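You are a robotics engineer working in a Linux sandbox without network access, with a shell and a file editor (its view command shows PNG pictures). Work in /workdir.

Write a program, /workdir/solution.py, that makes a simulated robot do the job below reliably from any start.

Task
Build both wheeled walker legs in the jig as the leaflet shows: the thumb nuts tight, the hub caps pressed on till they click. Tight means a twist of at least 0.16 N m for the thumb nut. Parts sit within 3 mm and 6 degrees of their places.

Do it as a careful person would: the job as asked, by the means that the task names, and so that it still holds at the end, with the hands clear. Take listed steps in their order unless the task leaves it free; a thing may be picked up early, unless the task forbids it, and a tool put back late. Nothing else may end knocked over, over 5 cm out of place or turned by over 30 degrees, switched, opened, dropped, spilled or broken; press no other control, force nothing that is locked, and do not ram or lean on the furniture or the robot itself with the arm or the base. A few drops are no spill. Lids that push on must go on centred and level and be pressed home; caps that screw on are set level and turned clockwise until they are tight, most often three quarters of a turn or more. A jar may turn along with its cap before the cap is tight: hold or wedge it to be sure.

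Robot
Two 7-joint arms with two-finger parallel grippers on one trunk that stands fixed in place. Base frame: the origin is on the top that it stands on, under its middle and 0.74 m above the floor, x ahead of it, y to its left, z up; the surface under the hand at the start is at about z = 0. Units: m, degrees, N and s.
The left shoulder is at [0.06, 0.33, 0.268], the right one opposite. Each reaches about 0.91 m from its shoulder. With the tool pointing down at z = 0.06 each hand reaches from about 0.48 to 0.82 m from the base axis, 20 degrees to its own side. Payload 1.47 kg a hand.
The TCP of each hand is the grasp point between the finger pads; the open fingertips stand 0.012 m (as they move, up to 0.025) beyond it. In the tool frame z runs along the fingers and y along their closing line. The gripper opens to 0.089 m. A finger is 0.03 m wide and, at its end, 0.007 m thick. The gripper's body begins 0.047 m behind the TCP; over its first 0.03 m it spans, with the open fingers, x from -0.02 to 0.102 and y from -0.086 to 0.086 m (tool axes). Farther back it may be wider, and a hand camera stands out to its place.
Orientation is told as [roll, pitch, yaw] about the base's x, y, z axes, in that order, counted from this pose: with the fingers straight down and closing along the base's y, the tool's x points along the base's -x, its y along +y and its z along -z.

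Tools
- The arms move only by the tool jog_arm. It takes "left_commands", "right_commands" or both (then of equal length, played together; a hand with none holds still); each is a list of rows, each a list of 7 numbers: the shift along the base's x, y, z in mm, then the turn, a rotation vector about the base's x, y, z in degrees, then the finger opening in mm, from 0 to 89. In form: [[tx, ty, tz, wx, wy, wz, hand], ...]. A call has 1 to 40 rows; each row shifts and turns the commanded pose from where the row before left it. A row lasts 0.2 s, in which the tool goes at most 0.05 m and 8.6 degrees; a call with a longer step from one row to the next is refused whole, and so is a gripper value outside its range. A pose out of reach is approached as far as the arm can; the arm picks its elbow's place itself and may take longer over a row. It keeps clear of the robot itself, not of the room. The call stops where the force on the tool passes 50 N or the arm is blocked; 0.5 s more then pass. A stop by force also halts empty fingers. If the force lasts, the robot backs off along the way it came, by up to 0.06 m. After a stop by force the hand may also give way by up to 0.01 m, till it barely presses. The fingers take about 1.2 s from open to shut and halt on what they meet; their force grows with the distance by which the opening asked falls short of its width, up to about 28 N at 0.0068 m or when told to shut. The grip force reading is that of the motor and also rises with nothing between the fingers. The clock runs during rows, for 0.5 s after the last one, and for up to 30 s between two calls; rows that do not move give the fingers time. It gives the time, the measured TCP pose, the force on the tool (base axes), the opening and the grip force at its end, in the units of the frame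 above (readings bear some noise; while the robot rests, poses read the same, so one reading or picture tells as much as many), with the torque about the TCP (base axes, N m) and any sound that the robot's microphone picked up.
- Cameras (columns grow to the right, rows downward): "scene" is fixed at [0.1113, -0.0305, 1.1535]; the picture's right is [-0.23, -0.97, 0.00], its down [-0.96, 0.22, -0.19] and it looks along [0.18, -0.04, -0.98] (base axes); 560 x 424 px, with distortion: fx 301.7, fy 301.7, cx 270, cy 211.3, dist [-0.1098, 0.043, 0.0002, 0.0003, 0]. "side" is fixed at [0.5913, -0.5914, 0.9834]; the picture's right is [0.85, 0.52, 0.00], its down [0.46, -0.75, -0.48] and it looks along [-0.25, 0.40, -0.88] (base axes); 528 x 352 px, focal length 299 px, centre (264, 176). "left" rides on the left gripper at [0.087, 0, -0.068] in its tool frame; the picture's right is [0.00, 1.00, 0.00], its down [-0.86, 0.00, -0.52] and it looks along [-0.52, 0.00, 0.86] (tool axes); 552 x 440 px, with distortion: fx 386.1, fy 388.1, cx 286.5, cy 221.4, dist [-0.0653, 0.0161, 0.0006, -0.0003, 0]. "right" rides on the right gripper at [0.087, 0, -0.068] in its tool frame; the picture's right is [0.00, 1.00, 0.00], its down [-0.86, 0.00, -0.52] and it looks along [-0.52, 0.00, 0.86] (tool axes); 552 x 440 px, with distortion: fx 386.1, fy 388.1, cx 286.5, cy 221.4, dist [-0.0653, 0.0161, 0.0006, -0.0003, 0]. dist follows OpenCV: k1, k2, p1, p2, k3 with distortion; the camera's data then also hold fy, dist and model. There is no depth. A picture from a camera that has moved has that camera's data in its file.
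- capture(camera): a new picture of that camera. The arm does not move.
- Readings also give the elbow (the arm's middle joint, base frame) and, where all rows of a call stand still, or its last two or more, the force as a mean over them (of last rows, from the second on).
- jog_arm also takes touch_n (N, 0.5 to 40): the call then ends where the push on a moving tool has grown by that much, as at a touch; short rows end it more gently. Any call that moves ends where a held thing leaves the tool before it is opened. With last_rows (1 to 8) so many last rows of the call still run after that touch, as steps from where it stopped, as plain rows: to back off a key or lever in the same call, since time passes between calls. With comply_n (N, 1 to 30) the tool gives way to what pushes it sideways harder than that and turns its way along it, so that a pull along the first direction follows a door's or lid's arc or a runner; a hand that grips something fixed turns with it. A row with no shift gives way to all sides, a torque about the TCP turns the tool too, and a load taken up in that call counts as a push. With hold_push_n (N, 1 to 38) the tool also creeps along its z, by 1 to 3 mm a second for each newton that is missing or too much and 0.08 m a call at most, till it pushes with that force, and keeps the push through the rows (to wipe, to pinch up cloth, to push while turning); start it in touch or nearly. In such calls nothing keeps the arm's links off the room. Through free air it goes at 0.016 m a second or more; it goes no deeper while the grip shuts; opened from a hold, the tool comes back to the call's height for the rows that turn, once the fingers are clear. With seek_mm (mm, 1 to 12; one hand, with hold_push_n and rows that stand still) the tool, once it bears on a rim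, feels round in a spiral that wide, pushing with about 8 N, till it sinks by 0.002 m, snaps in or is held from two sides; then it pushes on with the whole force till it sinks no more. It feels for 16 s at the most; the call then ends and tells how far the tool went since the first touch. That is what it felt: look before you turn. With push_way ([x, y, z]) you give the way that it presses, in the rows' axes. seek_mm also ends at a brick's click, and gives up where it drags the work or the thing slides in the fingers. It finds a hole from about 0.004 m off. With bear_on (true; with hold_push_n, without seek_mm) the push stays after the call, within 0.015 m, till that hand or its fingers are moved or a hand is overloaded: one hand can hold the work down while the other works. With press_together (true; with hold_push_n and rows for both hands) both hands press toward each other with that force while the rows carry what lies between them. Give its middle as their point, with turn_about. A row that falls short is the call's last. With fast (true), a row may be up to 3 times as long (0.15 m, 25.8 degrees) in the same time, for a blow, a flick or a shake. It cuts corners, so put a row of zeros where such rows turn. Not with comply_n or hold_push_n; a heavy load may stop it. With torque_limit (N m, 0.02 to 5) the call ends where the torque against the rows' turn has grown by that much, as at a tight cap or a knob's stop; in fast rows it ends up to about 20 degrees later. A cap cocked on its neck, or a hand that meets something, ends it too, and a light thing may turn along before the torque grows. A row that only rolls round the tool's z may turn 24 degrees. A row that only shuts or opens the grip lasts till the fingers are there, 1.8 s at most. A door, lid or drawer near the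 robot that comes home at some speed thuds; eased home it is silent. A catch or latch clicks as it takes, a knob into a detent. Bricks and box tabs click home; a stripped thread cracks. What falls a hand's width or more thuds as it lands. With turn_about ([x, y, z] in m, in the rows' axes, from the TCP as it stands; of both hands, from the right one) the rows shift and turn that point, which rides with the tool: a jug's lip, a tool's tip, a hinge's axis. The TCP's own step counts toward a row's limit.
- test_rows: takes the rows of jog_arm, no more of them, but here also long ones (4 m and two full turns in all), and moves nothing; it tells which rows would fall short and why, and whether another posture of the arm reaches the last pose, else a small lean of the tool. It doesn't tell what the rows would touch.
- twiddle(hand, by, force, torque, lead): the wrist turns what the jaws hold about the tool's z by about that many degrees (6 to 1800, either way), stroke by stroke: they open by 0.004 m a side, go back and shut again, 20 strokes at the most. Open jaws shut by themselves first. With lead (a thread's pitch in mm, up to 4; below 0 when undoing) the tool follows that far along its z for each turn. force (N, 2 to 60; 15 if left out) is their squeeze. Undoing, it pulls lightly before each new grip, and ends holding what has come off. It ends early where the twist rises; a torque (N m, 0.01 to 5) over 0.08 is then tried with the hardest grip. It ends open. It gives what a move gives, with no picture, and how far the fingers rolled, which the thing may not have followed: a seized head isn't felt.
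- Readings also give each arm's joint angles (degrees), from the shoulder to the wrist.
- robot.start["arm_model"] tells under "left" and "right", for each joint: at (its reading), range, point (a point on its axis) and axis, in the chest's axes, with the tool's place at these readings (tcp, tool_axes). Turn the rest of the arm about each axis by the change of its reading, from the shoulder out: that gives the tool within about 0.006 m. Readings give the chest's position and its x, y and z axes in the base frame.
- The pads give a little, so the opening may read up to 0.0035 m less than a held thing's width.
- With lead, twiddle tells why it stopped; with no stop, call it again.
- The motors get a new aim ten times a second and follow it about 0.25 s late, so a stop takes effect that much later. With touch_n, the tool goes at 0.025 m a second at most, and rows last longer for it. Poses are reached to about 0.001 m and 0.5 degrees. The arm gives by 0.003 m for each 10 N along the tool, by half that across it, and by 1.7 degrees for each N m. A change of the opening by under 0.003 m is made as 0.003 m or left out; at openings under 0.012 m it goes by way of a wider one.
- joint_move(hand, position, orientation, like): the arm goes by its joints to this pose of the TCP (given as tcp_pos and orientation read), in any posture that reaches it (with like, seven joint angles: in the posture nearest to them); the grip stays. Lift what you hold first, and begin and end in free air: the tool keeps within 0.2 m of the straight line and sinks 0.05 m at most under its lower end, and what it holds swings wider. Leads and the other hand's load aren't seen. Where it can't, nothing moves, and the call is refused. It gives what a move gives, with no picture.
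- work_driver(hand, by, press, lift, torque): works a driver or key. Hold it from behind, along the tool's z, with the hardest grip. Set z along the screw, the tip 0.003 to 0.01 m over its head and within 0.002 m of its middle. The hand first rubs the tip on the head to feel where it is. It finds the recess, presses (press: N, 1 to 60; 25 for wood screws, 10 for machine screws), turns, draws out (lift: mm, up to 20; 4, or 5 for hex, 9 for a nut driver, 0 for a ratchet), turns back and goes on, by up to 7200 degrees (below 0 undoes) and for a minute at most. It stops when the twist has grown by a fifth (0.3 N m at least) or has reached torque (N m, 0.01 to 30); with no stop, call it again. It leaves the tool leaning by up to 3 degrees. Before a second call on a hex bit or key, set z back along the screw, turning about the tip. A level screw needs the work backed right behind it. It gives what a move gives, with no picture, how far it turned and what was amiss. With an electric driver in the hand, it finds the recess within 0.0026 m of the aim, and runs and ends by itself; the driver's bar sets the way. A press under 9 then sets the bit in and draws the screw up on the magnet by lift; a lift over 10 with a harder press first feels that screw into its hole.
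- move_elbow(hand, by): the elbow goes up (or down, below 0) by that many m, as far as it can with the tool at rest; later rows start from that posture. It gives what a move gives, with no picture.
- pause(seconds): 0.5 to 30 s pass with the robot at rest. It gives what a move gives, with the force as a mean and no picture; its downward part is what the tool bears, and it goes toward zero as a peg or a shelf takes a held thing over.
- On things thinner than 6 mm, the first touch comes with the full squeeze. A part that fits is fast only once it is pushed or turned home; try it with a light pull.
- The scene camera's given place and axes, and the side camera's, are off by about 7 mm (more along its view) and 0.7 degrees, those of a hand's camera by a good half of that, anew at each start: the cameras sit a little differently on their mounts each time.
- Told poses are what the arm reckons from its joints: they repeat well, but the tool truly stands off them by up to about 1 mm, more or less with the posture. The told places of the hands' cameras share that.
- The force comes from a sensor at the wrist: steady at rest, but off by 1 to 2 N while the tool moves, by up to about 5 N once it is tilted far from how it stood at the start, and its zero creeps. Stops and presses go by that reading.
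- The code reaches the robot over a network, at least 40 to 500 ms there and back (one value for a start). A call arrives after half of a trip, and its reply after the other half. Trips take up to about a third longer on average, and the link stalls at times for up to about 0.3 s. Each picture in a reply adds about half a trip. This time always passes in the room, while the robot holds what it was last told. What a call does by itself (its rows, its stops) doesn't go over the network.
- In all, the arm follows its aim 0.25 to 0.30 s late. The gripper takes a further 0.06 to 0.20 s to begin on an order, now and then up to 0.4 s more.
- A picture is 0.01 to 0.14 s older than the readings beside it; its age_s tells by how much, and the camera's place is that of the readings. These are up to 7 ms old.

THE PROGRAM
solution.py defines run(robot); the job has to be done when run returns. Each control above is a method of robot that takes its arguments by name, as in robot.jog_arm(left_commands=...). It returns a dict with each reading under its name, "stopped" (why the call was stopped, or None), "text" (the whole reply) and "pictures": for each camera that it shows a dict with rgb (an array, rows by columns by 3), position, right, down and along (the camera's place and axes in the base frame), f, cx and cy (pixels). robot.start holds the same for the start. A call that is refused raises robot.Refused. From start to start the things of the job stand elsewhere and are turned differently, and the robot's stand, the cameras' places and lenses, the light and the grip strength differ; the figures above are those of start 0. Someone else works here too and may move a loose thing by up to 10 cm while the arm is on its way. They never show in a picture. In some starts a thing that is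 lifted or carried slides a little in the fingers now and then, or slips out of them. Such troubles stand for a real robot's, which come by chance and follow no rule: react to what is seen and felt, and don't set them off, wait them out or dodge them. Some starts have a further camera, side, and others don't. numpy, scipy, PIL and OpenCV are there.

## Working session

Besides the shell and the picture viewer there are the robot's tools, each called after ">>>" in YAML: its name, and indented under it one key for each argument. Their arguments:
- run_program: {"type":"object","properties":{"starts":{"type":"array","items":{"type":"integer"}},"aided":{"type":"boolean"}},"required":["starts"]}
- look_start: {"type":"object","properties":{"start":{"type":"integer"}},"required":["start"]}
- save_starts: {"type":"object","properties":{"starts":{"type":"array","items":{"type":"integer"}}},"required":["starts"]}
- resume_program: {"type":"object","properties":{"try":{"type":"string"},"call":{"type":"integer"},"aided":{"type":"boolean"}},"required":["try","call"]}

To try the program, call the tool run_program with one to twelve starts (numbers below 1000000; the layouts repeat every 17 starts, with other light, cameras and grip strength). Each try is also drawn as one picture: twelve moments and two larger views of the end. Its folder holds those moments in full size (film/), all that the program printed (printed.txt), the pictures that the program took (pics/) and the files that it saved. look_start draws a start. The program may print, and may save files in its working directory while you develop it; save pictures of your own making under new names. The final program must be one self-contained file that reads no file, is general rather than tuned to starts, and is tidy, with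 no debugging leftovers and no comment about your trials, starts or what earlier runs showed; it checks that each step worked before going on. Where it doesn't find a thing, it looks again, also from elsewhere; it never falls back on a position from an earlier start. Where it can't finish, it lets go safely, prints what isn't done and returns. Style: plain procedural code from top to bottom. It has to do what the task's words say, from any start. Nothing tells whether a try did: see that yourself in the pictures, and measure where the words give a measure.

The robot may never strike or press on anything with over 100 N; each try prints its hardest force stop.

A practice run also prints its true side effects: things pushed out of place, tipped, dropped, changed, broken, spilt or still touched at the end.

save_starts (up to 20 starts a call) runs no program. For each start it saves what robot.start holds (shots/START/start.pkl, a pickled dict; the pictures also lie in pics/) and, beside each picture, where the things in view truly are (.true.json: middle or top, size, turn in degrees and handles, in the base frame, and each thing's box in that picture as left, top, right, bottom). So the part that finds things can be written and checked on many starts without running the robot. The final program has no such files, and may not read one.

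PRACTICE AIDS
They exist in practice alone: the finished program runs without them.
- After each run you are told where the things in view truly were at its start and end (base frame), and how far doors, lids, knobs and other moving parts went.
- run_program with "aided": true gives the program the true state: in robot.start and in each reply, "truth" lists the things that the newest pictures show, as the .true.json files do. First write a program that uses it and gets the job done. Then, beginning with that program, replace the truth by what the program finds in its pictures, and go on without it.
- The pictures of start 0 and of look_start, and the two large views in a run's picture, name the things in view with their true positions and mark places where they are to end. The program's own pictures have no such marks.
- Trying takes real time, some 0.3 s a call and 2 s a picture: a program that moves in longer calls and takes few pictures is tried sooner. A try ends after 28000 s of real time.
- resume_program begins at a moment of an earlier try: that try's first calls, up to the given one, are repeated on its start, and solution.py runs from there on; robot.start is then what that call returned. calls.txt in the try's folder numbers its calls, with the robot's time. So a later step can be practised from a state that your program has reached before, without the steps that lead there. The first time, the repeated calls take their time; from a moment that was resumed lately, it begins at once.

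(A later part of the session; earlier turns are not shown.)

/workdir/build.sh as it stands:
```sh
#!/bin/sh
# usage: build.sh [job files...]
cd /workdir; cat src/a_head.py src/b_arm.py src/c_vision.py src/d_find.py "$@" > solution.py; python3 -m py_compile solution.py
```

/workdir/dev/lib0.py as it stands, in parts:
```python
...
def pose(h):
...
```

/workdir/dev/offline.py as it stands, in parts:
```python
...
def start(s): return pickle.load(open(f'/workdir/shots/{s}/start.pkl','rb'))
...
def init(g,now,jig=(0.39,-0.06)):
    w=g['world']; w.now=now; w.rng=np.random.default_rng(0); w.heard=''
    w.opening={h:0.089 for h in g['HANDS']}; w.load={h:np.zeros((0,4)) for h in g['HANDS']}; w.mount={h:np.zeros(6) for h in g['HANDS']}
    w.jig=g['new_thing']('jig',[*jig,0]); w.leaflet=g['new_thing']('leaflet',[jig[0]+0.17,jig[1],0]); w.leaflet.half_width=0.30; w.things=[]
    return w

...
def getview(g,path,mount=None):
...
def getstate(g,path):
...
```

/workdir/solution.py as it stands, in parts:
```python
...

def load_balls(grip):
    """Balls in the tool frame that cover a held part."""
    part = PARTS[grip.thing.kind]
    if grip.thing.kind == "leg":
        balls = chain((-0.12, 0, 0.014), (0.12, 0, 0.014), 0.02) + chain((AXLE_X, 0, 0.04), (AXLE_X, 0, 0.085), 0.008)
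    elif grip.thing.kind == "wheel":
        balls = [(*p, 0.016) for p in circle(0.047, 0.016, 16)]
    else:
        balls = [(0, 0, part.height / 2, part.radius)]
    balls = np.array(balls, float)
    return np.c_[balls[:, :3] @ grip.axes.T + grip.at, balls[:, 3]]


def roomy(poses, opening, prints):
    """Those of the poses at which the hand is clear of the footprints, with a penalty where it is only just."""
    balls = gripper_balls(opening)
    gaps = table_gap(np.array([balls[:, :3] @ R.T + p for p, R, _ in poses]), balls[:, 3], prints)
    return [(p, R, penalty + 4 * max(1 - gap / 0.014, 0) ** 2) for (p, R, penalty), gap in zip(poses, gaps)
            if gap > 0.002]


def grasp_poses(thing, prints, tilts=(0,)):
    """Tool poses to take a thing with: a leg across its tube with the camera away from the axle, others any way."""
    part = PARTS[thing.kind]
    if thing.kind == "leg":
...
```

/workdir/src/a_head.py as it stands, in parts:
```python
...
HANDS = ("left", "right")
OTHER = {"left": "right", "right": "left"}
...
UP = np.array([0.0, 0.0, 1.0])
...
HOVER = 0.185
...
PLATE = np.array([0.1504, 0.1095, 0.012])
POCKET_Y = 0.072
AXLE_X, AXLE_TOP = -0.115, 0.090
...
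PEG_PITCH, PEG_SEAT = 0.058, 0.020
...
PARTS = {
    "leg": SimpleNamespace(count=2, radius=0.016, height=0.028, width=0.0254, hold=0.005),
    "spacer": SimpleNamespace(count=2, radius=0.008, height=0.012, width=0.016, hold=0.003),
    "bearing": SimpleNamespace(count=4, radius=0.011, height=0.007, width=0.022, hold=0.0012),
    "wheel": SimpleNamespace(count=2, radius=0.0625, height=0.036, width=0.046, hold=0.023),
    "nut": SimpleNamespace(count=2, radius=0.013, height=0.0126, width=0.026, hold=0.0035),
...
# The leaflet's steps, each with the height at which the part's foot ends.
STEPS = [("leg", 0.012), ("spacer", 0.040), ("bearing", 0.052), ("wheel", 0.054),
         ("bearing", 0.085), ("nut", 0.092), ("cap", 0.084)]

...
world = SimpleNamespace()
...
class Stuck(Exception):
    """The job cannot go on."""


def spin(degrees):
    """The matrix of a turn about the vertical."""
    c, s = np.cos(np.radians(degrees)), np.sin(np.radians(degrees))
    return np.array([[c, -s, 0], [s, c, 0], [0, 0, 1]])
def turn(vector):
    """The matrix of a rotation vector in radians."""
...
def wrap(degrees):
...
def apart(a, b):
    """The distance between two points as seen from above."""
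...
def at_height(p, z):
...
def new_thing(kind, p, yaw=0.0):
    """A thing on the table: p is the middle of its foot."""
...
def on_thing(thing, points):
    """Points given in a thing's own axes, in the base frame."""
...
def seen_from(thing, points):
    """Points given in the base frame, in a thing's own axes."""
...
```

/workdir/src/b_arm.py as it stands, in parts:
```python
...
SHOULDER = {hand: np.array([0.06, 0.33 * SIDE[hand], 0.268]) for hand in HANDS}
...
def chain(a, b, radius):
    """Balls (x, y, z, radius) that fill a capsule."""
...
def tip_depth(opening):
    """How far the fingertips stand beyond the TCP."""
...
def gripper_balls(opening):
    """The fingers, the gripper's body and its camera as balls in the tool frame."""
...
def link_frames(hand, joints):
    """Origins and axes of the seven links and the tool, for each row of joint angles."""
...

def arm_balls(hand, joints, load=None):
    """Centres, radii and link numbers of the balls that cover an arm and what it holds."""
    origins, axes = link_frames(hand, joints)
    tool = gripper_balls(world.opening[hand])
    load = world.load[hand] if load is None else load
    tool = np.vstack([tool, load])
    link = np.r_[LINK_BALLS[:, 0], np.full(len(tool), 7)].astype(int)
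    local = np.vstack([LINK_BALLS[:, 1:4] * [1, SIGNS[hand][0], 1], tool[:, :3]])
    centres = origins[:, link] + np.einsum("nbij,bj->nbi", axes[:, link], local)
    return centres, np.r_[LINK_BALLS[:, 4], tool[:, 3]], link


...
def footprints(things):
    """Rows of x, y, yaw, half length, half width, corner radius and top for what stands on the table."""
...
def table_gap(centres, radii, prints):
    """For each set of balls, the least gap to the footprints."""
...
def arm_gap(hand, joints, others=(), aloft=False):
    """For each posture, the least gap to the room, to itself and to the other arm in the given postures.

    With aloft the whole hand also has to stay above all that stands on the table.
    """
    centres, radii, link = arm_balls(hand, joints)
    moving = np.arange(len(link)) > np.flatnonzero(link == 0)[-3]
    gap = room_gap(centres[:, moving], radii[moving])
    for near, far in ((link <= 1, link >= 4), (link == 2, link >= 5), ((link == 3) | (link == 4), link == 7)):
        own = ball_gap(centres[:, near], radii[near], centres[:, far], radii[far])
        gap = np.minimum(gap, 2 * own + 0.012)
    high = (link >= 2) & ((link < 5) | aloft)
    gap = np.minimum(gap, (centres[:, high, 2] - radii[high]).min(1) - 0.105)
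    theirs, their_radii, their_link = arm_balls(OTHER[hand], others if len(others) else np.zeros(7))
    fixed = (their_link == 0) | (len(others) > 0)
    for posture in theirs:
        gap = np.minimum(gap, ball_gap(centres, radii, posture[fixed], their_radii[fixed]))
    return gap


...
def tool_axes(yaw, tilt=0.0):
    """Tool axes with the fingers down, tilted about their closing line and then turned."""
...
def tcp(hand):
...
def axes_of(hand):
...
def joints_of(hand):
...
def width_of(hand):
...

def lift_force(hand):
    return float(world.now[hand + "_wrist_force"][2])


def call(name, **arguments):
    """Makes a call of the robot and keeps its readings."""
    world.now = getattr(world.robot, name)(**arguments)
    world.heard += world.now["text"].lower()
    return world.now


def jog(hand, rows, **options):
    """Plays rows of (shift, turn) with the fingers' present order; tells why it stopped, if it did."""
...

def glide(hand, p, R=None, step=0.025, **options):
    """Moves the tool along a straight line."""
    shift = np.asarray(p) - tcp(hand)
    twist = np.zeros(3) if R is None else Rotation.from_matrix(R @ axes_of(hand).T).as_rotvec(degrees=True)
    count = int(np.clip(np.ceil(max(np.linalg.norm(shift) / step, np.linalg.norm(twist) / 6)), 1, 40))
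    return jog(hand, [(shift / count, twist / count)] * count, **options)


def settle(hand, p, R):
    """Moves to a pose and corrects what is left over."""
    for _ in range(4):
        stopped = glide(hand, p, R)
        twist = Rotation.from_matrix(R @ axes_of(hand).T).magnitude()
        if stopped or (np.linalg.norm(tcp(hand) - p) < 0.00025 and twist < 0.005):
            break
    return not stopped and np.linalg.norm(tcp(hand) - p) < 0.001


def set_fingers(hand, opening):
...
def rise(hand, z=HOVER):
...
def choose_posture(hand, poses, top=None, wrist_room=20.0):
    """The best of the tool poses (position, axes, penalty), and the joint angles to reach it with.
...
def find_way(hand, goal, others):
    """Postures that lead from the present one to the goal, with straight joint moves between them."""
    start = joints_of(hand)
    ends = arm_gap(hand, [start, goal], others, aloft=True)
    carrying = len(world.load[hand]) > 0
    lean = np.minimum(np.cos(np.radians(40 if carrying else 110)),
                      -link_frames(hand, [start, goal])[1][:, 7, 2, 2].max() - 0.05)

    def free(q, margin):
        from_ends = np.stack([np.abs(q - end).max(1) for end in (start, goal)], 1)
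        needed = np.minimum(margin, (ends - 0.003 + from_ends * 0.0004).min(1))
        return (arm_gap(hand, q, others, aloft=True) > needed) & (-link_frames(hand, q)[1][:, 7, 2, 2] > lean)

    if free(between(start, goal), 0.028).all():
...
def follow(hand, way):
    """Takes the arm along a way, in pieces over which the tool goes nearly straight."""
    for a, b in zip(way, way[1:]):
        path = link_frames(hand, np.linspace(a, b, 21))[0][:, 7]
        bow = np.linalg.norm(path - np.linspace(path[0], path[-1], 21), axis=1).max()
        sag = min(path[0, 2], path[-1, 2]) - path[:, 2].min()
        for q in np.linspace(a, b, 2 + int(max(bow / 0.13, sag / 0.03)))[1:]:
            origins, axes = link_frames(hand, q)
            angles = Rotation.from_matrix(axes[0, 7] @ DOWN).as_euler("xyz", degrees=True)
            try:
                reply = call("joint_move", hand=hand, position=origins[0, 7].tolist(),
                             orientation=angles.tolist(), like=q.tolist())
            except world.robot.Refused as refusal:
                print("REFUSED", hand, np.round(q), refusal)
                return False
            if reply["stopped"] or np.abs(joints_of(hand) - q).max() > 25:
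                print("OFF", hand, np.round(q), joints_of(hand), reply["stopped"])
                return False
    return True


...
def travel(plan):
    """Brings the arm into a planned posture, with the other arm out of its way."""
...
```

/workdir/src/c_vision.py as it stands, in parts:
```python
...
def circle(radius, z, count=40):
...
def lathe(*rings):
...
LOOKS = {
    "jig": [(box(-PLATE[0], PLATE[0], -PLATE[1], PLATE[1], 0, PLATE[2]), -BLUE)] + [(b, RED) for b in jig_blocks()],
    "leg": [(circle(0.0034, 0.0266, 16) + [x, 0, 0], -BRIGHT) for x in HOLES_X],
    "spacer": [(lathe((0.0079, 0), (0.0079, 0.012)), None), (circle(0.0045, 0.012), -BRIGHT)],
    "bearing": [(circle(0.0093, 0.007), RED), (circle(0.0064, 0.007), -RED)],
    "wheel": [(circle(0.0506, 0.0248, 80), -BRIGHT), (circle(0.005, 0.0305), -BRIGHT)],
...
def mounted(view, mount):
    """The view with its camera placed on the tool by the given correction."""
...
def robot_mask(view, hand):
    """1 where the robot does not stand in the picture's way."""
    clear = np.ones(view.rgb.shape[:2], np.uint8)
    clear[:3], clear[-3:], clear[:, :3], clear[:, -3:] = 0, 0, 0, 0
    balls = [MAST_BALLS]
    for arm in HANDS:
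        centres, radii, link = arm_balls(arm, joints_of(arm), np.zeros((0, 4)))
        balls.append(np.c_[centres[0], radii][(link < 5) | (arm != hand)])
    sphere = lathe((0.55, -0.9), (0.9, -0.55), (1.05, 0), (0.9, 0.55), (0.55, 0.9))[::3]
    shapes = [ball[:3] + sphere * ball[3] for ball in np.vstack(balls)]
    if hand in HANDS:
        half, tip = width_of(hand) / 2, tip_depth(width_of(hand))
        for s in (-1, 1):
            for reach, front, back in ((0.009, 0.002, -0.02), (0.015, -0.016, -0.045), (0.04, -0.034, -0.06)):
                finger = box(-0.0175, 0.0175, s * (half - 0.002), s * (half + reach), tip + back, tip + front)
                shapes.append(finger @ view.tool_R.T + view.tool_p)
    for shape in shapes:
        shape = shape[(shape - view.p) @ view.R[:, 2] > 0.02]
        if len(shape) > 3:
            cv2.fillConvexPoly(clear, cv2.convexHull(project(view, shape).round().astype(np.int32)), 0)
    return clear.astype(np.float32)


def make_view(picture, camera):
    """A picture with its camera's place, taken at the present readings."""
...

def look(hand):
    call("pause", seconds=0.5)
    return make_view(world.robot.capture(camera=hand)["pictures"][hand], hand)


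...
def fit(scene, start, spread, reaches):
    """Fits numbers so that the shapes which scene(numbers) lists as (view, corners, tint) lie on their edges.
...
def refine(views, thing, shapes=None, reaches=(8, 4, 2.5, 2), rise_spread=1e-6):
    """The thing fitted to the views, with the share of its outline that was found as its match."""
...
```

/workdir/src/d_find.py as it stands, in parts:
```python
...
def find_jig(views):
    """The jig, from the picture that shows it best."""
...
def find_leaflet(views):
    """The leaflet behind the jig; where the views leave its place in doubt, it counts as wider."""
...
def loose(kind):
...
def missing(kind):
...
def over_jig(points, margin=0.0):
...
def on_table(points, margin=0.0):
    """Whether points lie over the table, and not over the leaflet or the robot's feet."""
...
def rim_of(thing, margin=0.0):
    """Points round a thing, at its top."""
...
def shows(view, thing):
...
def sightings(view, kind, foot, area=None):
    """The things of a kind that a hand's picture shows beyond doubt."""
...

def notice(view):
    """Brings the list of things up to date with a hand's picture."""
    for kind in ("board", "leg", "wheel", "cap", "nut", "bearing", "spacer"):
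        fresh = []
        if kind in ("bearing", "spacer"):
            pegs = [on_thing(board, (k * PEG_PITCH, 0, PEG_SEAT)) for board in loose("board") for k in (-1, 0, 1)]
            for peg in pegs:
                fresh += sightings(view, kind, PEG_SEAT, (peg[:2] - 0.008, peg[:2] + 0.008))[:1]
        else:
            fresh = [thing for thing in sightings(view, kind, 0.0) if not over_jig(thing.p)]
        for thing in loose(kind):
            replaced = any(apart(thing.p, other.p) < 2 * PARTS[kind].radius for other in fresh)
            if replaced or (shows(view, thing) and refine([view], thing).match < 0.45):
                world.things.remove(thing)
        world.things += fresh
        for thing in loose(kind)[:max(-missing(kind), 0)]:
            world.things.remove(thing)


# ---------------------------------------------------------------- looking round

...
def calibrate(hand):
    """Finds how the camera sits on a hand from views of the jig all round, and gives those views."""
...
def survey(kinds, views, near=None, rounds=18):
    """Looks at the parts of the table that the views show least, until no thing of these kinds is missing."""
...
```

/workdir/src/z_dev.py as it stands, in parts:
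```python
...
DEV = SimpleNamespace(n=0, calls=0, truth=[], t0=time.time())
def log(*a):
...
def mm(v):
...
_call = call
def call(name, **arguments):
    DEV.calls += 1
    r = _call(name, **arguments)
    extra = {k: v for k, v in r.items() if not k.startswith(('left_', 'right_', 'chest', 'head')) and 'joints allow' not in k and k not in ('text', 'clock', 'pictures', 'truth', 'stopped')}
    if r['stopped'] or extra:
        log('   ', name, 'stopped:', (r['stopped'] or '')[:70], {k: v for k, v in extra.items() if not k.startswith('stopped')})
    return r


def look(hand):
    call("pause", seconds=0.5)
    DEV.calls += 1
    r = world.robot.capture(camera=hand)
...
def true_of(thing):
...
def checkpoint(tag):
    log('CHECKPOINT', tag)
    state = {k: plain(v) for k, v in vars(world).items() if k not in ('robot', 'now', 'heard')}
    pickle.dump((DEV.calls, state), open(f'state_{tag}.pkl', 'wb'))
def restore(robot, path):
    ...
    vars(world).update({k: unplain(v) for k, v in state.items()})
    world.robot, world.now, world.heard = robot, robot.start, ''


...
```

```bash
cd /workdir; cp -r src src_old_1830; python3 - <<'E'
import re
p='src/a_head.py'; s=open(p).read()
s=s.replace('''STEPS = [("leg", 0.012), ("spacer", 0.040), ("bearing", 0.052), ("wheel", 0.054),
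         ("bearing", 0.085), ("nut", 0.092), ("cap", 0.084)]''','''STEPS = [("leg", 0.012), ("spacer", 0.040), ("bearing", 0.052), ("wheel", 0.0535),
         ("bearing", 0.0845), ("nut", 0.0915), ("cap", 0.084)]''')
s=s.replace('''    """The job cannot go on."""
''','''    """The job cannot go on."""


class Dropped(Exception):
    """The held part has left the fingers."""
''')
open(p,'w').write(s)

p='src/b_arm.py'; s=open(p).read()
s=s.replace('''def arm_balls(hand, joints, load=None):
    """Centres, radii and link numbers of the balls that cover an arm and what it holds."""
    origins, axes = link_frames(hand, joints)
    tool = gripper_balls(world.opening[hand])
    load = world.load[hand] if load is None else load
    tool = np.vstack([tool, load])
''','''def load_balls(grip):
    """A held part as balls in the tool frame."""
    part = PARTS[grip.thing.kind]
    if grip.thing.kind == "leg":
        balls = chain((-0.12, 0, 0.014), (0.12, 0, 0.014), 0.02) + chain((AXLE_X, 0, 0.04), (AXLE_X, 0, 0.085), 0.008)
    elif grip.thing.kind == "wheel":
        balls = [(*p, 0.016) for p in circle(0.047, 0.016, 16)]
    else:
        balls = [(0, 0, part.height / 2, part.radius)]
    balls = np.array(balls, float)
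    return np.c_[balls[:, :3] @ grip.axes.T + grip.at, balls[:, 3]]


def laden(hand):
    return world.grip is not None and world.grip.hand == hand


def arm_balls(hand, joints, with_load=True):
    """Centres, radii and link numbers of the balls that cover an arm and what it holds."""
    origins, axes = link_frames(hand, joints)
    tool = gripper_balls(world.opening[hand])
    if with_load and laden(hand):
        tool = np.vstack([tool, load_balls(world.grip)])
''')
s=s.replace("radii[high]).min(1) - 0.105)","radii[high]).min(1) - 0.108)")
s=s.replace('''def lift_force(hand):
    return float(world.now[hand + "_wrist_force"][2])


def call(name, **arguments):
    """Makes a call of the robot and keeps its readings."""
    world.now = getattr(world.robot, name)(**arguments)
    world.heard += world.now["text"].lower()
    return world.now
''','''def force_on(hand):
    return np.array(world.now[hand + "_wrist_force"], float)


def holds(hand, kind):
    return -0.004 < width_of(hand) - PARTS[kind].width < 0.003


def call(name, **arguments):
    """Makes a call of the robot, keeps its readings and sees that what is held is still there."""
    world.now = getattr(world.robot, name)(**arguments)
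    world.heard += world.now["text"].lower()
    if world.grip and ("left the tool" in str(world.now["stopped"]) or not holds(world.grip.hand, world.grip.thing.kind)):
        raise Dropped
    return world.now
''')
s=s.replace('''def glide(hand, p, R=None, step=0.025, **options):
    """Moves the tool along a straight line."""
    shift = np.asarray(p) - tcp(hand)
    twist = np.zeros(3) if R is None else Rotation.from_matrix(R @ axes_of(hand).T).as_rotvec(degrees=True)
    count = int(np.clip(np.ceil(max(np.linalg.norm(shift) / step, np.linalg.norm(twist) / 6)), 1, 40))
    return jog(hand, [(shift / count, twist / count)] * count, **options)


def settle(hand, p, R):
    """Moves to a pose and corrects what is left over."""
    for _ in range(4):
        stopped = glide(hand, p, R)
        twist = Rotation.from_matrix(R @ axes_of(hand).T).magnitude()
        if stopped or (np.linalg.norm(tcp(hand) - p) < 0.00025 and twist < 0.005):
            break
    return not stopped and np.linalg.norm(tcp(hand) - p) < 0.001
''','''def twist_to(hand, R):
    return Rotation.from_matrix(R @ axes_of(hand).T).as_rotvec(degrees=True)


def move_by(hand, shift, twist, step, **options):
    count = int(np.clip(np.ceil(max(np.linalg.norm(shift) / step, np.linalg.norm(twist) / 6)), 1, 40))
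    return jog(hand, [(shift / count, twist / count)] * count, **options)


def glide(hand, p, R=None, step=0.025, **options):
    """Moves the tool along a straight line."""
    return move_by(hand, p - tcp(hand), np.zeros(3) if R is None else twist_to(hand, R), step, **options)


def lower(hand, z, step, force):
    """Lowers the tool until it meets something; tells whether it got down to z."""
    return not glide(hand, at_height(tcp(hand), z), step=step, touch_n=force)
''')
s=s.replace('''    carrying = len(world.load[hand]) > 0
    lean = np.minimum(np.cos(np.radians(40 if carrying else 110)),''','''    lean = np.minimum(np.cos(np.radians(40 if laden(hand) else 110)),''')
s=s.replace('''            except world.robot.Refused as refusal:
                print("REFUSED", hand, np.round(q), refusal)
''','''            except world.robot.Refused:
                log("REFUSED", hand, np.round(q))
''').replace('print("OFF"','log("OFF"')
open(p,'w').write(s)

p='src/c_vision.py'; s=open(p).read()
s=s.replace("arm_balls(arm, joints_of(arm), np.zeros((0, 4)))","arm_balls(arm, joints_of(arm), with_load=False)")
open(p,'w').write(s)

p='src/d_find.py'; s=open(p).read()
a=s.index('def notice(view):'); b=s.index('# ---------------------------------------------------------------- looking round')
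s=s[:a]+'''def support(p):
    """The height of the table, or of the jig or a board, at a place."""
    on_board = any((np.abs(seen_from(board, p)[:2]) < (0.085, 0.0275)).all() for board in loose("board"))
    return PLATE[2] if on_board or over_jig(p) else 0.0


def strays(view, kind):
    """Small things of a kind that lie anywhere and are not known yet."""
    known = [thing.p + UP * PARTS[thing.kind].height / 2 for thing in world.things
             if thing.kind not in ("board", "leg") and (thing.built or thing.kind != "wheel")]
    found = []
    for foot in (PLATE[2], 0.0):
        for thing in sightings(view, kind, foot):
            middle = thing.p + UP * PARTS[kind].height / 2
            ray = (middle - view.p) / np.linalg.norm(middle - view.p)
            if support(thing.p) == foot and all(np.linalg.norm(np.cross(p - middle, ray)) > 0.012 for p in known):
                known.append(middle)
                found.append(thing)
    return sorted(found, key=lambda thing: -thing.match)


def notice(view):
    """Brings the list of things up to date with a hand's picture."""
    for kind in ("board", "leg", "wheel", "cap", "nut", "bearing", "spacer"):
        fresh = []
        if not loose(kind) and missing(kind) == 0:
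            continue
        if kind in ("bearing", "spacer"):
            pegs = [on_thing(board, (k * PEG_PITCH, 0, PEG_SEAT)) for board in loose("board") for k in (-1, 0, 1)]
            for peg in pegs:
                fresh += sightings(view, kind, PEG_SEAT, (peg[:2] - 0.008, peg[:2] + 0.008))[:1]
        else:
            fresh = [thing for thing in sightings(view, kind, 0.0) if not over_jig(thing.p)]
        for thing in loose(kind):
            if any(apart(thing.p, other.p) < 2 * PARTS[kind].radius for other in fresh):
                world.things.remove(thing)
            elif shows(view, thing):
                again = refine([view], thing)
                if again.match > 0.45:
                    thing.p, thing.yaw = again.p, again.yaw
                else:
                    world.things.remove(thing)
                    world.lost_at[kind] = thing.p
        world.things += fresh
        for thing in loose(kind)[:max(-missing(kind), 0)]:
            world.things.remove(thing)
        if kind in world.lost_at and kind not in ("board", "leg", "wheel") and missing(kind) > 0:
            world.things += strays(view, kind)[:missing(kind)]


'''+s[b:]
open(p,'w').write(s)
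E
cat > src/e_job.py <<'E'
# ---------------------------------------------------------------- taking a part

SPARE = 0.013
STRADDLE = 0.013


def others(thing):
    return [other for other in world.things if other is not thing]


def roomy(poses, opening, things):
    """Those of the poses at which the hand is clear of the things, with a penalty where it is only just."""
    if not poses:
        return []
    balls = gripper_balls(opening)
    gaps = table_gap(np.array([balls[:, :3] @ R.T + p for p, R, _ in poses]), balls[:, 3], footprints(things))
    return [(p, R, penalty + 4 * max(1 - gap / 0.014, 0) ** 2) for (p, R, penalty), gap in zip(poses, gaps)
            if gap > 0.0005]


def grasp_poses(thing, tilts):
    """Tool poses to take a thing with: a leg across its tube with the camera away from the axle, others any way."""
    part = PARTS[thing.kind]
    if thing.kind == "leg":
        ways = [(on_thing(thing, (x, 0, 0)), thing.yaw + 180, tilt, 60 * abs(x + 0.01) + tilt / 10)
                for x in np.arange(-0.04, 0.03, 0.01) for tilt in tilts]
    else:
        ways = [(thing.p, yaw, tilt, tilt / 10) for yaw in range(0, 360, 10) for tilt in tilts]
    poses = []
    for foot, yaw, tilt, penalty in ways:
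        R = tool_axes(yaw, tilt)
        tips = foot + UP * (part.hold + 0.007 * np.sin(np.radians(tilt))) + R[:, 0] * 0.008 * (tilt > 0)
        poses.append((tips - R[:, 2] * tip_depth(part.width), R, penalty))
    return poses


def plan_grasp(thing, among, hands=HANDS, tilts=(0,)):
    """The best posture to take a thing from among other things, by the nearer hand if it can."""
    opening = PARTS[thing.kind].width + SPARE
    poses = roomy(grasp_poses(thing, tilts), opening, among)
    kept = world.opening, world.grip
    world.opening, world.grip, plan = dict.fromkeys(HANDS, opening), None, None
    for hand in sorted(hands, key=lambda hand: apart(thing.p, SHOULDER[hand])):
        if poses and (plan is None or plan.cost > 5):
            plan = min(filter(None, (plan, choose_posture(hand, poses, top=HOVER))), key=lambda p: p.cost, default=None)
    world.opening, world.grip = kept
    if plan:
        plan.thing = thing
    return plan


def carrying(grip, foot, yaw):
    """The tool's pose with the held part standing upright at a place."""
    R = spin(yaw) @ grip.axes.T
    return foot - R @ grip.at, R


def foot_of(grip):
    return tcp(grip.hand) + axes_of(grip.hand) @ grip.at


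def fit_held(view, grip):
    """The grip with the part where the picture shows it between the fingers.

    Only a leg is long enough to show in one picture how deep and how level it is held.
    """
    def placed(x):
        return grip.at + x[:3], turn([0, x[3], 0]) @ grip.axes

    def scene(x):
        at, axes = placed(x)
        return [(view, (corners @ axes.T + at) @ view.tool_R.T + view.tool_p, tint)
                for corners, tint in LOOKS[grip.thing.kind]]

    spread = (0.004, 0.0005, 0.004, 0.05) if grip.thing.kind == "leg" else (0.004, 0.0005, 1e-6, 1e-6)
    x, seen, found = fit(scene, np.zeros(4), spread, (12, 6, 3, 2, 2))
    at, axes = placed(x)
    return SimpleNamespace(**{**vars(grip), "at": at, "axes": axes, "match": seen @ found / max(seen.sum(), 1e-6)})


def let_go(hand, kind):
    world.grip = None
    set_fingers(hand, PARTS[kind].width + SPARE)


def descend(hand, p, R, step, force):
    """Goes down to a pose and corrects the way on it; tells whether it got there without meeting anything."""
    for share in (0.4, 1.0):
        if glide(hand, at_height(p, tcp(hand)[2] + share * (p[2] - tcp(hand)[2])), R, step=step, touch_n=force):
            return False
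    return True


def take(plan):
    """Goes to a thing, looks at it closely and lifts it; tells whether it did, or has to plan anew."""
    hand, R, kind, part = plan.hand, plan.R, plan.thing.kind, PARTS[plan.thing.kind]
    grip = SimpleNamespace(hand=hand, at=R.T @ (plan.thing.p - plan.p), axes=R.T @ spin(plan.thing.yaw))
    expected = new_thing(kind, plan.thing.p, plan.thing.yaw)
    set_fingers(hand, 0.089)
    if not travel(plan):
        log("no way")
        return False
    high = look(hand)
    notice(high)
    thing = grip.thing = min(loose(kind), key=lambda other: apart(other.p, expected.p), default=None)
    if thing is None or apart(thing.p, expected.p) > 0.006 or abs(wrap(thing.yaw - expected.yaw)) > 4:
        log("moved", thing and vars(thing))
        return False
    p, R = carrying(grip, thing.p, thing.yaw)
    world.opening[hand] = part.width + SPARE
    if not roomy([(p, R, 0)], part.width + SPARE, others(thing)) or glide(hand, p + UP * (part.height + 0.010), R):
        log("no room")
        return False
    low = look(hand)
    near = refine([low], thing, reaches=(14, 8, 4, 2.5, 2))
    both = refine([high, low], near, rise_spread=0.0005)
    log(kind, hand, "high", mm(thing.p), round(thing.yaw, 2), "low", mm(near.p - thing.p), f"m{near.match:.2f} s{near.seen:.2f}", "both", mm(both.p - thing.p), f"m{both.match:.2f}", true_of(thing))
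    if near.match < 0.5 or apart(near.p, thing.p) > 0.003:
        return False
    p, R = carrying(grip, both.p, both.yaw)
    if not descend(hand, p, R, 0.003, 4):
        log("blocked", mm(tcp(hand) - p))
        return False
    set_fingers(hand, part.width - 0.008)
    if not holds(hand, kind):
        log("bad width", width_of(hand))
        let_go(hand, kind)
        return False
    view = look(hand)
    grip.at = view.tool_R.T @ (both.p - view.tool_p) * [1, 0, 1]
    grip.first = fit_held(view, grip)
    log("gripped", width_of(hand), world.now[hand + "_finger_force"], "at", mm(grip.at), "seen", mm(grip.first.at - grip.at), round(grip.first.match, 2))
    grip.at[0] += (grip.first.at[0] - grip.at[0]) * 0.5
    world.things.remove(thing)
    world.grip = grip
    rises = [0.002, 0.004, 0.006, 0.010]
    rest = max(HOVER - tcp(hand)[2] - sum(rises), 0.001)
    jog(hand, [(UP * step, np.zeros(3)) for step in rises + [rest / 6] * 6])
    return True


def has_slid(view, grip):
    """Whether the held part is no longer where it was when it was gripped."""
    now = fit_held(view, grip)
    log("   held", mm(now.at - grip.first.at), round(now.match, 2))
    return now.match < 0.6 * grip.first.match or np.linalg.norm(now.at - grip.first.at) > 0.001


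def plan_carry(grip, feet, yaws, among, **options):
    """The best posture to set the held part down in, at one of the places (foot, penalty) and yaws."""
    poses = [(*carrying(grip, foot, yaw), penalty) for foot, penalty in feet for yaw in yaws]
    poses = roomy(poses, PARTS[grip.thing.kind].width + SPARE, among)
    plan = choose_posture(grip.hand, poses, top=HOVER, **options) if poses else None
    if plan:
        plan.foot, plan.yaw = plan.p + plan.R @ grip.at, np.degrees(np.arctan2(*(plan.R @ grip.axes)[1::-1, 0]))
    return plan


# ---------------------------------------------------------------- making room

def axle_of(pocket):
    stack = world.stacks[pocket]
    return on_thing(stack[0], (AXLE_X, 0, 0)) if stack else on_thing(world.jig, (AXLE_X, pocket, 0))


def wheels_to_come():
    return [new_thing("wheel", at_height(axle_of(pocket), dict(STEPS)["wheel"])) for pocket in world.stacks]


def free_round(thing, among):
    """The gap between a thing's rim and other things, as seen from above."""
    rim = np.vstack([rim_of(thing), thing.p]) * [1, 1, 0]
    return table_gap(rim[None], np.zeros(len(rim)), footprints(among))[0]


def put_aside(grip, hands=HANDS):
    """Sets the held part down on a free place of the table from which one of these hands can take it from above."""
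    hand, kind = grip.hand, grip.thing.kind
    reach = 0.135 if kind == "leg" else PARTS[kind].radius
    grid = np.dstack([*np.mgrid[-0.3:0.31:0.03, -0.51:0.52:0.03], np.zeros((21, 35))]).reshape(-1, 3) + world.jig.p
    grid = grid[on_table(grid, reach + 0.04)]
    for _ in range(10):
        among = world.things + wheels_to_come()
        gaps = table_gap(grid[:, None], np.zeros(1), footprints(among)) - min(reach, 0.07)
        feet = [(p, 4 * apart(p, tcp(hand)) + 4 * max(1 - gap / 0.07, 0)
                 + 12 * sum(abs(apart(p, SHOULDER[taker]) - 0.45) ** 2 for taker in hands))
                for p, gap in zip(grid, gaps) if gap > 0.025]
        feet = sorted(feet, key=lambda foot: foot[1])[:25]
        plan = plan_carry(grip, feet, range(0, 360, 20), among)
        if plan is None:
            break
        thing = new_thing(kind, at_height(plan.foot, 0), plan.yaw)
        grid = grid[np.linalg.norm(grid - thing.p, axis=1) > 0.02]
        if free_round(thing, among) < 0.02 or not plan_grasp(thing, among, hands) or not travel(plan):
            continue
        notice(look(hand), but=kind)
        if free_round(thing, world.things) < 0.015:
            continue
        if lower(hand, plan.p[2] + 0.02, 0.005, 4):
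            lower(hand, plan.p[2] - 0.012, 0.001, 3)
        log("put aside", kind, mm(thing.p), "foot", mm(foot_of(grip)))
        if foot_of(grip)[2] < 0.03:
            let_go(hand, kind)
            world.things.append(thing)
            return rise(hand)
    raise Stuck(f"there is no free place to set a {kind} down")


def shaded(thing, wheel):
    """Whether a thing could no longer be taken once a wheel hangs on its axle."""
    if apart(thing.p, wheel.p) > 0.2:
        return False
    among = [other for other in others(thing) if other.built or other.kind != "wheel"]
    return (apart(thing.p, wheel.p) < PARTS["wheel"].radius + PARTS[thing.kind].radius + 0.005
            or not plan_grasp(thing, among + [wheel]))


# ---------------------------------------------------------------- putting a part in its place

def press(hand, p, R, least, most):
    """Pushes straight down until the tool is at a pose and pushes with least, or it clicks, or the push reaches most.

    The loaded arm gives way sideways, which each step takes out. It ends unloaded and tells how far above the pose.
    """
    zero, aim, twisted, sank = force_on(hand), tcp(hand), np.zeros(3), 0.0
    world.heard = ""
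    for _ in range(32):
        here, push = tcp(hand), force_on(hand) - zero
        above = here[2] - p[2]
        log("   press", mm(here - p), np.round(push, 1), np.round(twist_to(hand, R), 1), width_of(hand))
        if push[2] > most or above < -0.004 or (above < 0.0012 and push[2] >= least) or "click" in world.heard:
            break
        shift, twist = 0.8 * (p - here + 0.00015 * push), 0.6 * twist_to(hand, R)
        shift[2] = -min(0.002 + 1.5 * sank, 0.002 + max(above, 0), 0.002 + 0.0003 * (most - push[2]), 0.010)
        if move_by(hand, shift, twist, 0.002):
            return above
        aim, twisted, sank = aim + shift, twisted + twist, max(here[2] - tcp(hand)[2], 0)
    if push[2] > 3:
        move_by(hand, here - aim, -twisted, 0.003)
    return above


def press_home(hand, thing, R):
    """Presses a part down its axle with the fingertips, one on each side of it; tells how far above its seat it ends."""
    part = PARTS[thing.kind]
    glide(hand, tcp(hand) + UP * (part.height - part.hold + 0.008), R)
    set_fingers(hand, STRADDLE)
    p = thing.p + UP * (part.height + tip_depth(STRADDLE))
    glide(hand, at_height(p, tcp(hand)[2] - 0.003), R, step=0.003)
    lower(hand, p[2] - 0.004, 0.002, 3)
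    return press(hand, p, R, 42 if thing.kind == "cap" else 26, 42)


def in_place(hand, thing):
    """Lifts the hand off a part and sees whether that sits where it should."""
    glide(hand, at_height(tcp(hand), AXLE_TOP + 0.055))
    world.opening[hand] = 0.089
    glide(hand, at_height(tcp(hand), HOVER))
    seen = refine([look(hand)], thing, LOOKS[thing.kind][:None if thing.kind == "leg" else 1])
    log(thing.kind, "in place?", mm(seen.p - thing.p), round(seen.yaw - thing.yaw, 2), f"m{seen.match:.2f} s{seen.seen:.2f}", true_of(thing))
    good = seen.match > 0.5 and apart(seen.p, thing.p) < 0.003 and abs(seen.yaw - thing.yaw) < 2
    if good and thing.kind == "leg":
        thing.p, thing.yaw = seen.p, seen.yaw
    return good


def lay_leg(grip, pocket, seat):
    """Lays the held leg between the blocks of a pocket; tells whether it lies there."""
    hand, leg = grip.hand, grip.thing
    foot = on_thing(world.jig, (0, pocket, seat))
    plan = plan_carry(grip, [(foot, 0)], [world.jig.yaw], world.things)
    if not plan or not travel(plan):
        return put_aside(grip, [OTHER[hand]])
    for _ in range(3):
        glide(hand, *carrying(grip, foot + UP * 0.05, world.jig.yaw))
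        now = fit_held(look(hand), grip)
        log("   held", mm(now.at - grip.at), round(now.match, 2), np.round(Rotation.from_matrix(now.axes @ grip.axes.T).as_rotvec(degrees=True), 2))
        if now.match < 0.6:
            break
        grip.at, grip.axes = now.at * [1, 0, 1], now.axes
        for over in (0.028, 0.018):
            glide(hand, *carrying(grip, foot + UP * over, world.jig.yaw), step=0.008)
        lower(hand, tcp(hand)[2] - 0.021, 0.001, 4)
        log("leg down", mm(foot_of(grip) - foot), force_on(hand), world.now[hand + "_wrist_torque"])
        if foot_of(grip)[2] < seat + 0.0025:
            let_go(hand, "leg")
            leg.p, leg.yaw = foot, world.jig.yaw
            return in_place(hand, leg)
    return put_aside(grip)


def find_axle(views, pocket):
    """The foot of the leg under an axle, from what shows of the axle and of the last part on it."""
    leg, top = world.stacks[pocket][0], world.stacks[pocket][-1]
    lift = UP * (top.p[2] - leg.p[2])
    shapes = [(corners + lift, tint) for corners, tint in LOOKS[top.kind][:1] if top is not leg]
    if top.kind == "nut":
        shapes += [(corners + lift, tint) for corners, tint in LOOKS["nut"][1:]]
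    else:
        shapes += [(lathe((0.004, lift[2] + PARTS[top.kind].height), (0.004, AXLE_TOP - 0.0015), (0.0029, AXLE_TOP)), None),
                   (circle(0.0029, AXLE_TOP), None)]
    return refine(views, new_thing("axle", axle_of(pocket)), shapes, reaches=(6, 3, 2, 2), rise_spread=0.0005)


def over_axle(grip, pocket, seat):
    """Brings the held part just over an axle's tip and gives the tool's pose with it seated, or None if it slid."""
    hand, kind = grip.hand, grip.thing.kind
    top = axle_of(pocket) + UP * AXLE_TOP
    p, R = carrying(grip, top + UP * 0.022, grip.yaw)
    views = []
    for back in (0.062, 0.0)[:1 if kind in ("wheel", "cap") else 2]:
        glide(hand, p - R[:, 0] * back, R)
        views.append(look(hand))
    if has_slid(views[-1], grip):
        return None
    axle = find_axle(views, pocket)
    log("axle", mm(R.T @ (axle.p - axle_of(pocket))), f"m{axle.match:.2f} s{axle.seen:.2f}", mm(axle.p))
    if axle.match < 0.35 or apart(axle.p, top) > 0.005:
        raise Stuck("an axle is not where it should be")
    for over in (0.016, 0.009, 0.005):
        p, R = carrying(grip, at_height(axle.p, top[2] + over), grip.yaw)
        glide(hand, p, R, step=0.015 if over > 0.01 else 0.004)
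    log("   approach", mm(tcp(hand) - p), np.round(twist_to(hand, R), 2))
    return carrying(grip, at_height(axle.p, seat), grip.yaw)


def thread(grip, pocket, seat):
    """Puts the held part on an axle and brings it home; tells whether it is there."""
    hand, thing, kind = grip.hand, grip.thing, grip.thing.kind
    foot = at_height(axle_of(pocket), seat)
    beside = [other for other in world.things if other not in world.stacks[pocket][1:]]
    plan = plan_carry(grip, [(foot, 0)], range(0, 360, 10), beside, wrist_room=150 if kind == "nut" else 20)
    if not plan or not travel(plan):
        return put_aside(grip, [OTHER[hand]])
    grip.yaw = plan.yaw
    tip = axle_of(pocket)[2] + AXLE_TOP
    for attempt in range(4):
        seated = over_axle(grip, pocket, seat)
        if seated is None:
            return put_aside(grip)
        p, R = seated
        lower(hand, p[2] + tip - 0.010 - seat, 0.001, 3)
        log("entered", mm(foot_of(grip) - at_height(foot, 0)), force_on(hand))
        if foot_of(grip)[2] < tip - {"spacer": 0.004, "bearing": 0.0007, "wheel": 0.008, "nut": -0.001, "cap": 0.008}[kind]:
            break
        glide(hand, at_height(tcp(hand), tcp(hand)[2] + 0.022))
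    else:
        return put_aside(grip)
    thing.p = at_height(p + R @ grip.at, seat)
    if kind == "nut":
        return screw_down(grip, p, R) and in_place(hand, thing)
    if kind == "bearing":
        press(hand, at_height(p, tcp(hand)[2] - 0.005), R, 0, 16)
    else:
        if tcp(hand)[2] > p[2] + 0.012:
            glide(hand, p + UP * 0.010, R, step=0.004, touch_n=5)
        lower(hand, p[2] - 0.002, 0.001, 4)
    above = tcp(hand)[2] - p[2]
    log("let go", mm(tcp(hand) - p), force_on(hand))
    let_go(hand, kind)
    if kind != "spacer" or above > 0.0015:
        above = press_home(hand, thing, R)
        log("pressed", mm(above), "click" in world.heard)
    return in_place(hand, thing) and abs(above) < 0.003


def screw_down(grip, p, R):
    hand = grip.hand
    world.grip = None
    def text(r):
        return " | ".join(l for l in r["text"].split("\n") if not l.startswith(("left_", "right_", "chest", "head", "clock")))
    for _ in range(8):
        r = call("twiddle", hand=hand, by=720, torque=0.22, lead=1.25)
        log(text(r), mm(tcp(hand) - p), force_on(hand), world.now[hand + "_wrist_torque"], width_of(hand))
        look(hand); log(true_of(grip.thing))
        if r["stopped"] or "twist" in r["text"] or tcp(hand)[2] < p[2] - 0.002:
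            break
    return True


# ---------------------------------------------------------------- the job

def next_plan(kind, pocket):
    """Which thing to take next for a step, and whether it is only to be put aside."""
    if not loose(kind):
        survey([kind], [], near=world.lost_at.get(kind))
    if not loose(kind):
        raise Stuck(f"a {kind} cannot be found")
    for tilts in ((0,), (20, 30, 40, 50)):
        plans = list(filter(None, (plan_grasp(thing, others(thing), tilts=tilts) for thing in loose(kind))))
        if plans:
            break
    else:
        raise Stuck(f"no {kind} is within reach")
    plan = min(plans, key=lambda plan: plan.cost + 8 * apart(plan.thing.p, axle_of(pocket)))
    if kind == "wheel":
        wheel = wheels_to_come()[list(world.stacks).index(pocket)]
        for thing in others(plan.thing):
            if not thing.built and thing.kind != "board" and shaded(thing, wheel):
                aside = plan_grasp(thing, others(thing)) or plan_grasp(thing, others(thing), tilts=(20, 30, 40, 50))
                if aside:
                    return aside, True
    return plan, tilts != (0,)


def build_step(kind, seat, pocket):
    """Fits one part, and tries again where it was moved, slipped or did not go home."""
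    for _ in range(10):
        plan, aside = next_plan(kind, pocket)
        hand = plan.hand
        try:
            if take(plan):
                grip = world.grip
                if aside:
                    put_aside(grip)
                elif (lay_leg if kind == "leg" else thread)(grip, pocket, seat):
                    grip.thing.built = True
                    world.stacks[pocket].append(grip.thing)
                    world.things.append(grip.thing)
                    return
                elif missing(kind) > 0:
                    raise Stuck("not in place")
        except Dropped:
            world.lost_at[plan.thing.kind] = at_height(tcp(hand), 0)
            log("DROPPED", mm(tcp(hand)))
            let_go(hand, plan.thing.kind)
            rise(hand)
            set_fingers(hand, 0.089)
            view = look(hand)
            notice(view)
            survey([plan.thing.kind], [view], near=world.lost_at[plan.thing.kind], rounds=4)
        rise(hand)
    raise Stuck(f"a {kind} could not be fitted")


def get_ready(robot):
    world.robot, world.now, world.heard, world.grip = robot, robot.start, "", None
    world.rng, world.things, world.lost_at = np.random.default_rng(0), [], {}
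    world.stacks = {POCKET_Y: [], -POCKET_Y: []}
    world.opening, world.mount = dict.fromkeys(HANDS, 0.089), dict.fromkeys(HANDS, np.zeros(6))
    first = {camera: make_view(picture, camera) for camera, picture in robot.start["pictures"].items()}
    world.jig = find_jig(list(first.values()))
    world.leaflet = find_leaflet([])
    views = calibrate("left") + calibrate("right")
    views = [mounted(first[hand], world.mount[hand]) for hand in HANDS] + views
    world.leaflet = find_leaflet(views)
    for view in views:
        notice(view)
    survey(list(PARTS), views)


E
python3 - <<'E'
p='/workdir/src/d_find.py'; s=open(p).read()
s=s.replace('''def notice(view):
    """Brings the list of things up to date with a hand's picture."""''','''def notice(view, but=None):
    """Brings the list of things up to date with a hand's picture, but for the kind that the hand holds."""''')
s=s.replace('''        if not loose(kind) and missing(kind) == 0:''','''        if kind == but or (not loose(kind) and missing(kind) == 0):''')
open(p,'w').write(s)
p='/workdir/src/z_dev.py'; s=open(p).read()
a=s.index('def call(name'); b=s.index('def look(hand)')
s=s[:a]+'''def call(name, **arguments):
    DEV.calls += 1
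    try:
        return _call(name, **arguments)
    finally:
        r = world.now
        extra = {k: v for k, v in r.items() if not k.startswith(('left_', 'right_', 'chest', 'head', 'stop')) and 'joints allow' not in k and k not in ('text', 'clock', 'pictures', 'truth')}
        if (r['stopped'] and 'changed by as much' not in r['stopped']) or extra:
            log('   ', name, 'stopped:', (r['stopped'] or '')[:90], extra)


'''+s[b:]
s=s.replace("if k not in ('robot', 'now', 'heard')}","if k not in ('robot', 'now', 'heard', 'grip')}")
s=s.replace("""    world.robot, world.now, world.heard = robot, robot.start, ''
""","""    world.robot, world.now, world.heard, world.grip = robot, robot.start, '', None
    world.lost_at = getattr(world, 'lost_at', {})
    for pocket, stack in world.stacks.items():
        stack[:] = [min((t for t in world.things if t.kind == s.kind and t.built), key=lambda t: np.linalg.norm(t.p - s.p)) for s in stack]
""")
open(p,'w').write(s)
p='/workdir/dev/offline.py'; s=open(p).read()
s=s.replace("w.load={h:np.zeros((0,4)) for h in g['HANDS']};","w.grip=None; w.lost_at={}; w.stacks={0.072:[],-0.072:[]};")
s=s.replace("    g={}\n","    g={'log':lambda *a:None,'mm':lambda v:np.round(np.asarray(v,float)*1000,2).tolist(),'true_of':lambda t:None}\n")
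open(p,'w').write(s)
E
cat > src/x_test.py <<'E'
RESUME, FIRST, LAST = '/workdir/runs/007_start1/state_4.pkl', 4, 14

def run(robot):
    if RESUME:
        restore(robot, RESUME)
    else:
        get_ready(robot)
        log('mounts', {h: (mm(m[:3]), np.degrees(m[3:])) for h, m in world.mount.items()}, 'jig', mm(world.jig.p), world.jig.yaw, 'leaflet', vars(world.leaflet), {k: missing(k) for k in PARTS})
        checkpoint('0')
    todo = [(kind, seat, pocket) for kind, seat in STEPS for pocket in (POCKET_Y, -POCKET_Y)]
    for k in range(FIRST, LAST):
        log('=====', k, todo[k])
        try:
            build_step(*todo[k])
        except Stuck as why:
            log('STUCK', why)
            return
        checkpoint(str(k + 1))
E
./build.sh src/e_job.py src/z_dev.py src/x_test.py; python3 -m pyflakes solution.py 2>/dev/null | head
cd dev; cat > t20.py <<'E'
from offline import *
g=load('d_find.py','e_job.py')
w=init(g,start(1)); getstate(g,'/workdir/runs/007_start1/state_4.pkl'); w.grip=None
b=[t for t in w.things if t.kind=='bearing' and abs(t.p[1]-0.362)<0.01][0]; w.things.remove(b); w.lost_at={'bearing':b.p}
for n in (311,315,318):
    v=getview(g,f'/workdir/runs/008_start1/view_{n:04d}.pkl'); t=time.time(); g['notice'](v)
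    print(n,round(time.time()-t,1),[(t.p*1000).round(1).tolist() for t in g['loose']('bearing')],[t['centre'] for t in v.truth if 'bearing' in t['name']])
t=time.time(); pl,aside=g['next_plan']('bearing',0.072); print(pl.hand,pl.thing.p,aside,time.time()-t)
t=time.time(); pl,aside=g['next_plan']('wheel',0.072); print(pl.hand,pl.thing,aside,time.time()-t)
E
python3 t20.py
```

```text
311 0.4 [[426.0, -486.4, 20.0], [430.3, -429.2, 20.0], [444.2, 420.1, 20.0]] [[0.376, 0.364, 0.004], [0.444, 0.42, 0.024], [0.431, -0.429, 0.024], [0.426, -0.487, 0.024]]
315 0.4 [[426.0, -486.4, 20.0], [430.3, -429.2, 20.0], [443.8, 420.0, 20.0], [375.1, 364.0, -0.0]] [[0.376, 0.364, 0.004], [0.444, 0.42, 0.024], [0.431, -0.429, 0.024], [0.426, -0.487, 0.024]]
318 0.1 [[426.0, -486.4, 20.0], [430.3, -429.2, 20.0], [443.8, 420.0, 20.0], [375.1, 364.0, -0.0]] [[0.376, 0.364, 0.004], [0.444, 0.42, 0.024], [0.431, -0.429, 0.024], [0.426, -0.487, 0.024]]
left [ 0.375  0.364 -0.   ] False 0.8552117347717285
left Thing(kind='wheel', p=array([0.397, 0.141, 0.   ]), yaw=-2.090306670602197e-14, built=False, seen=np.float64(1.0), match=1.0) False 0.5545456409454346
```

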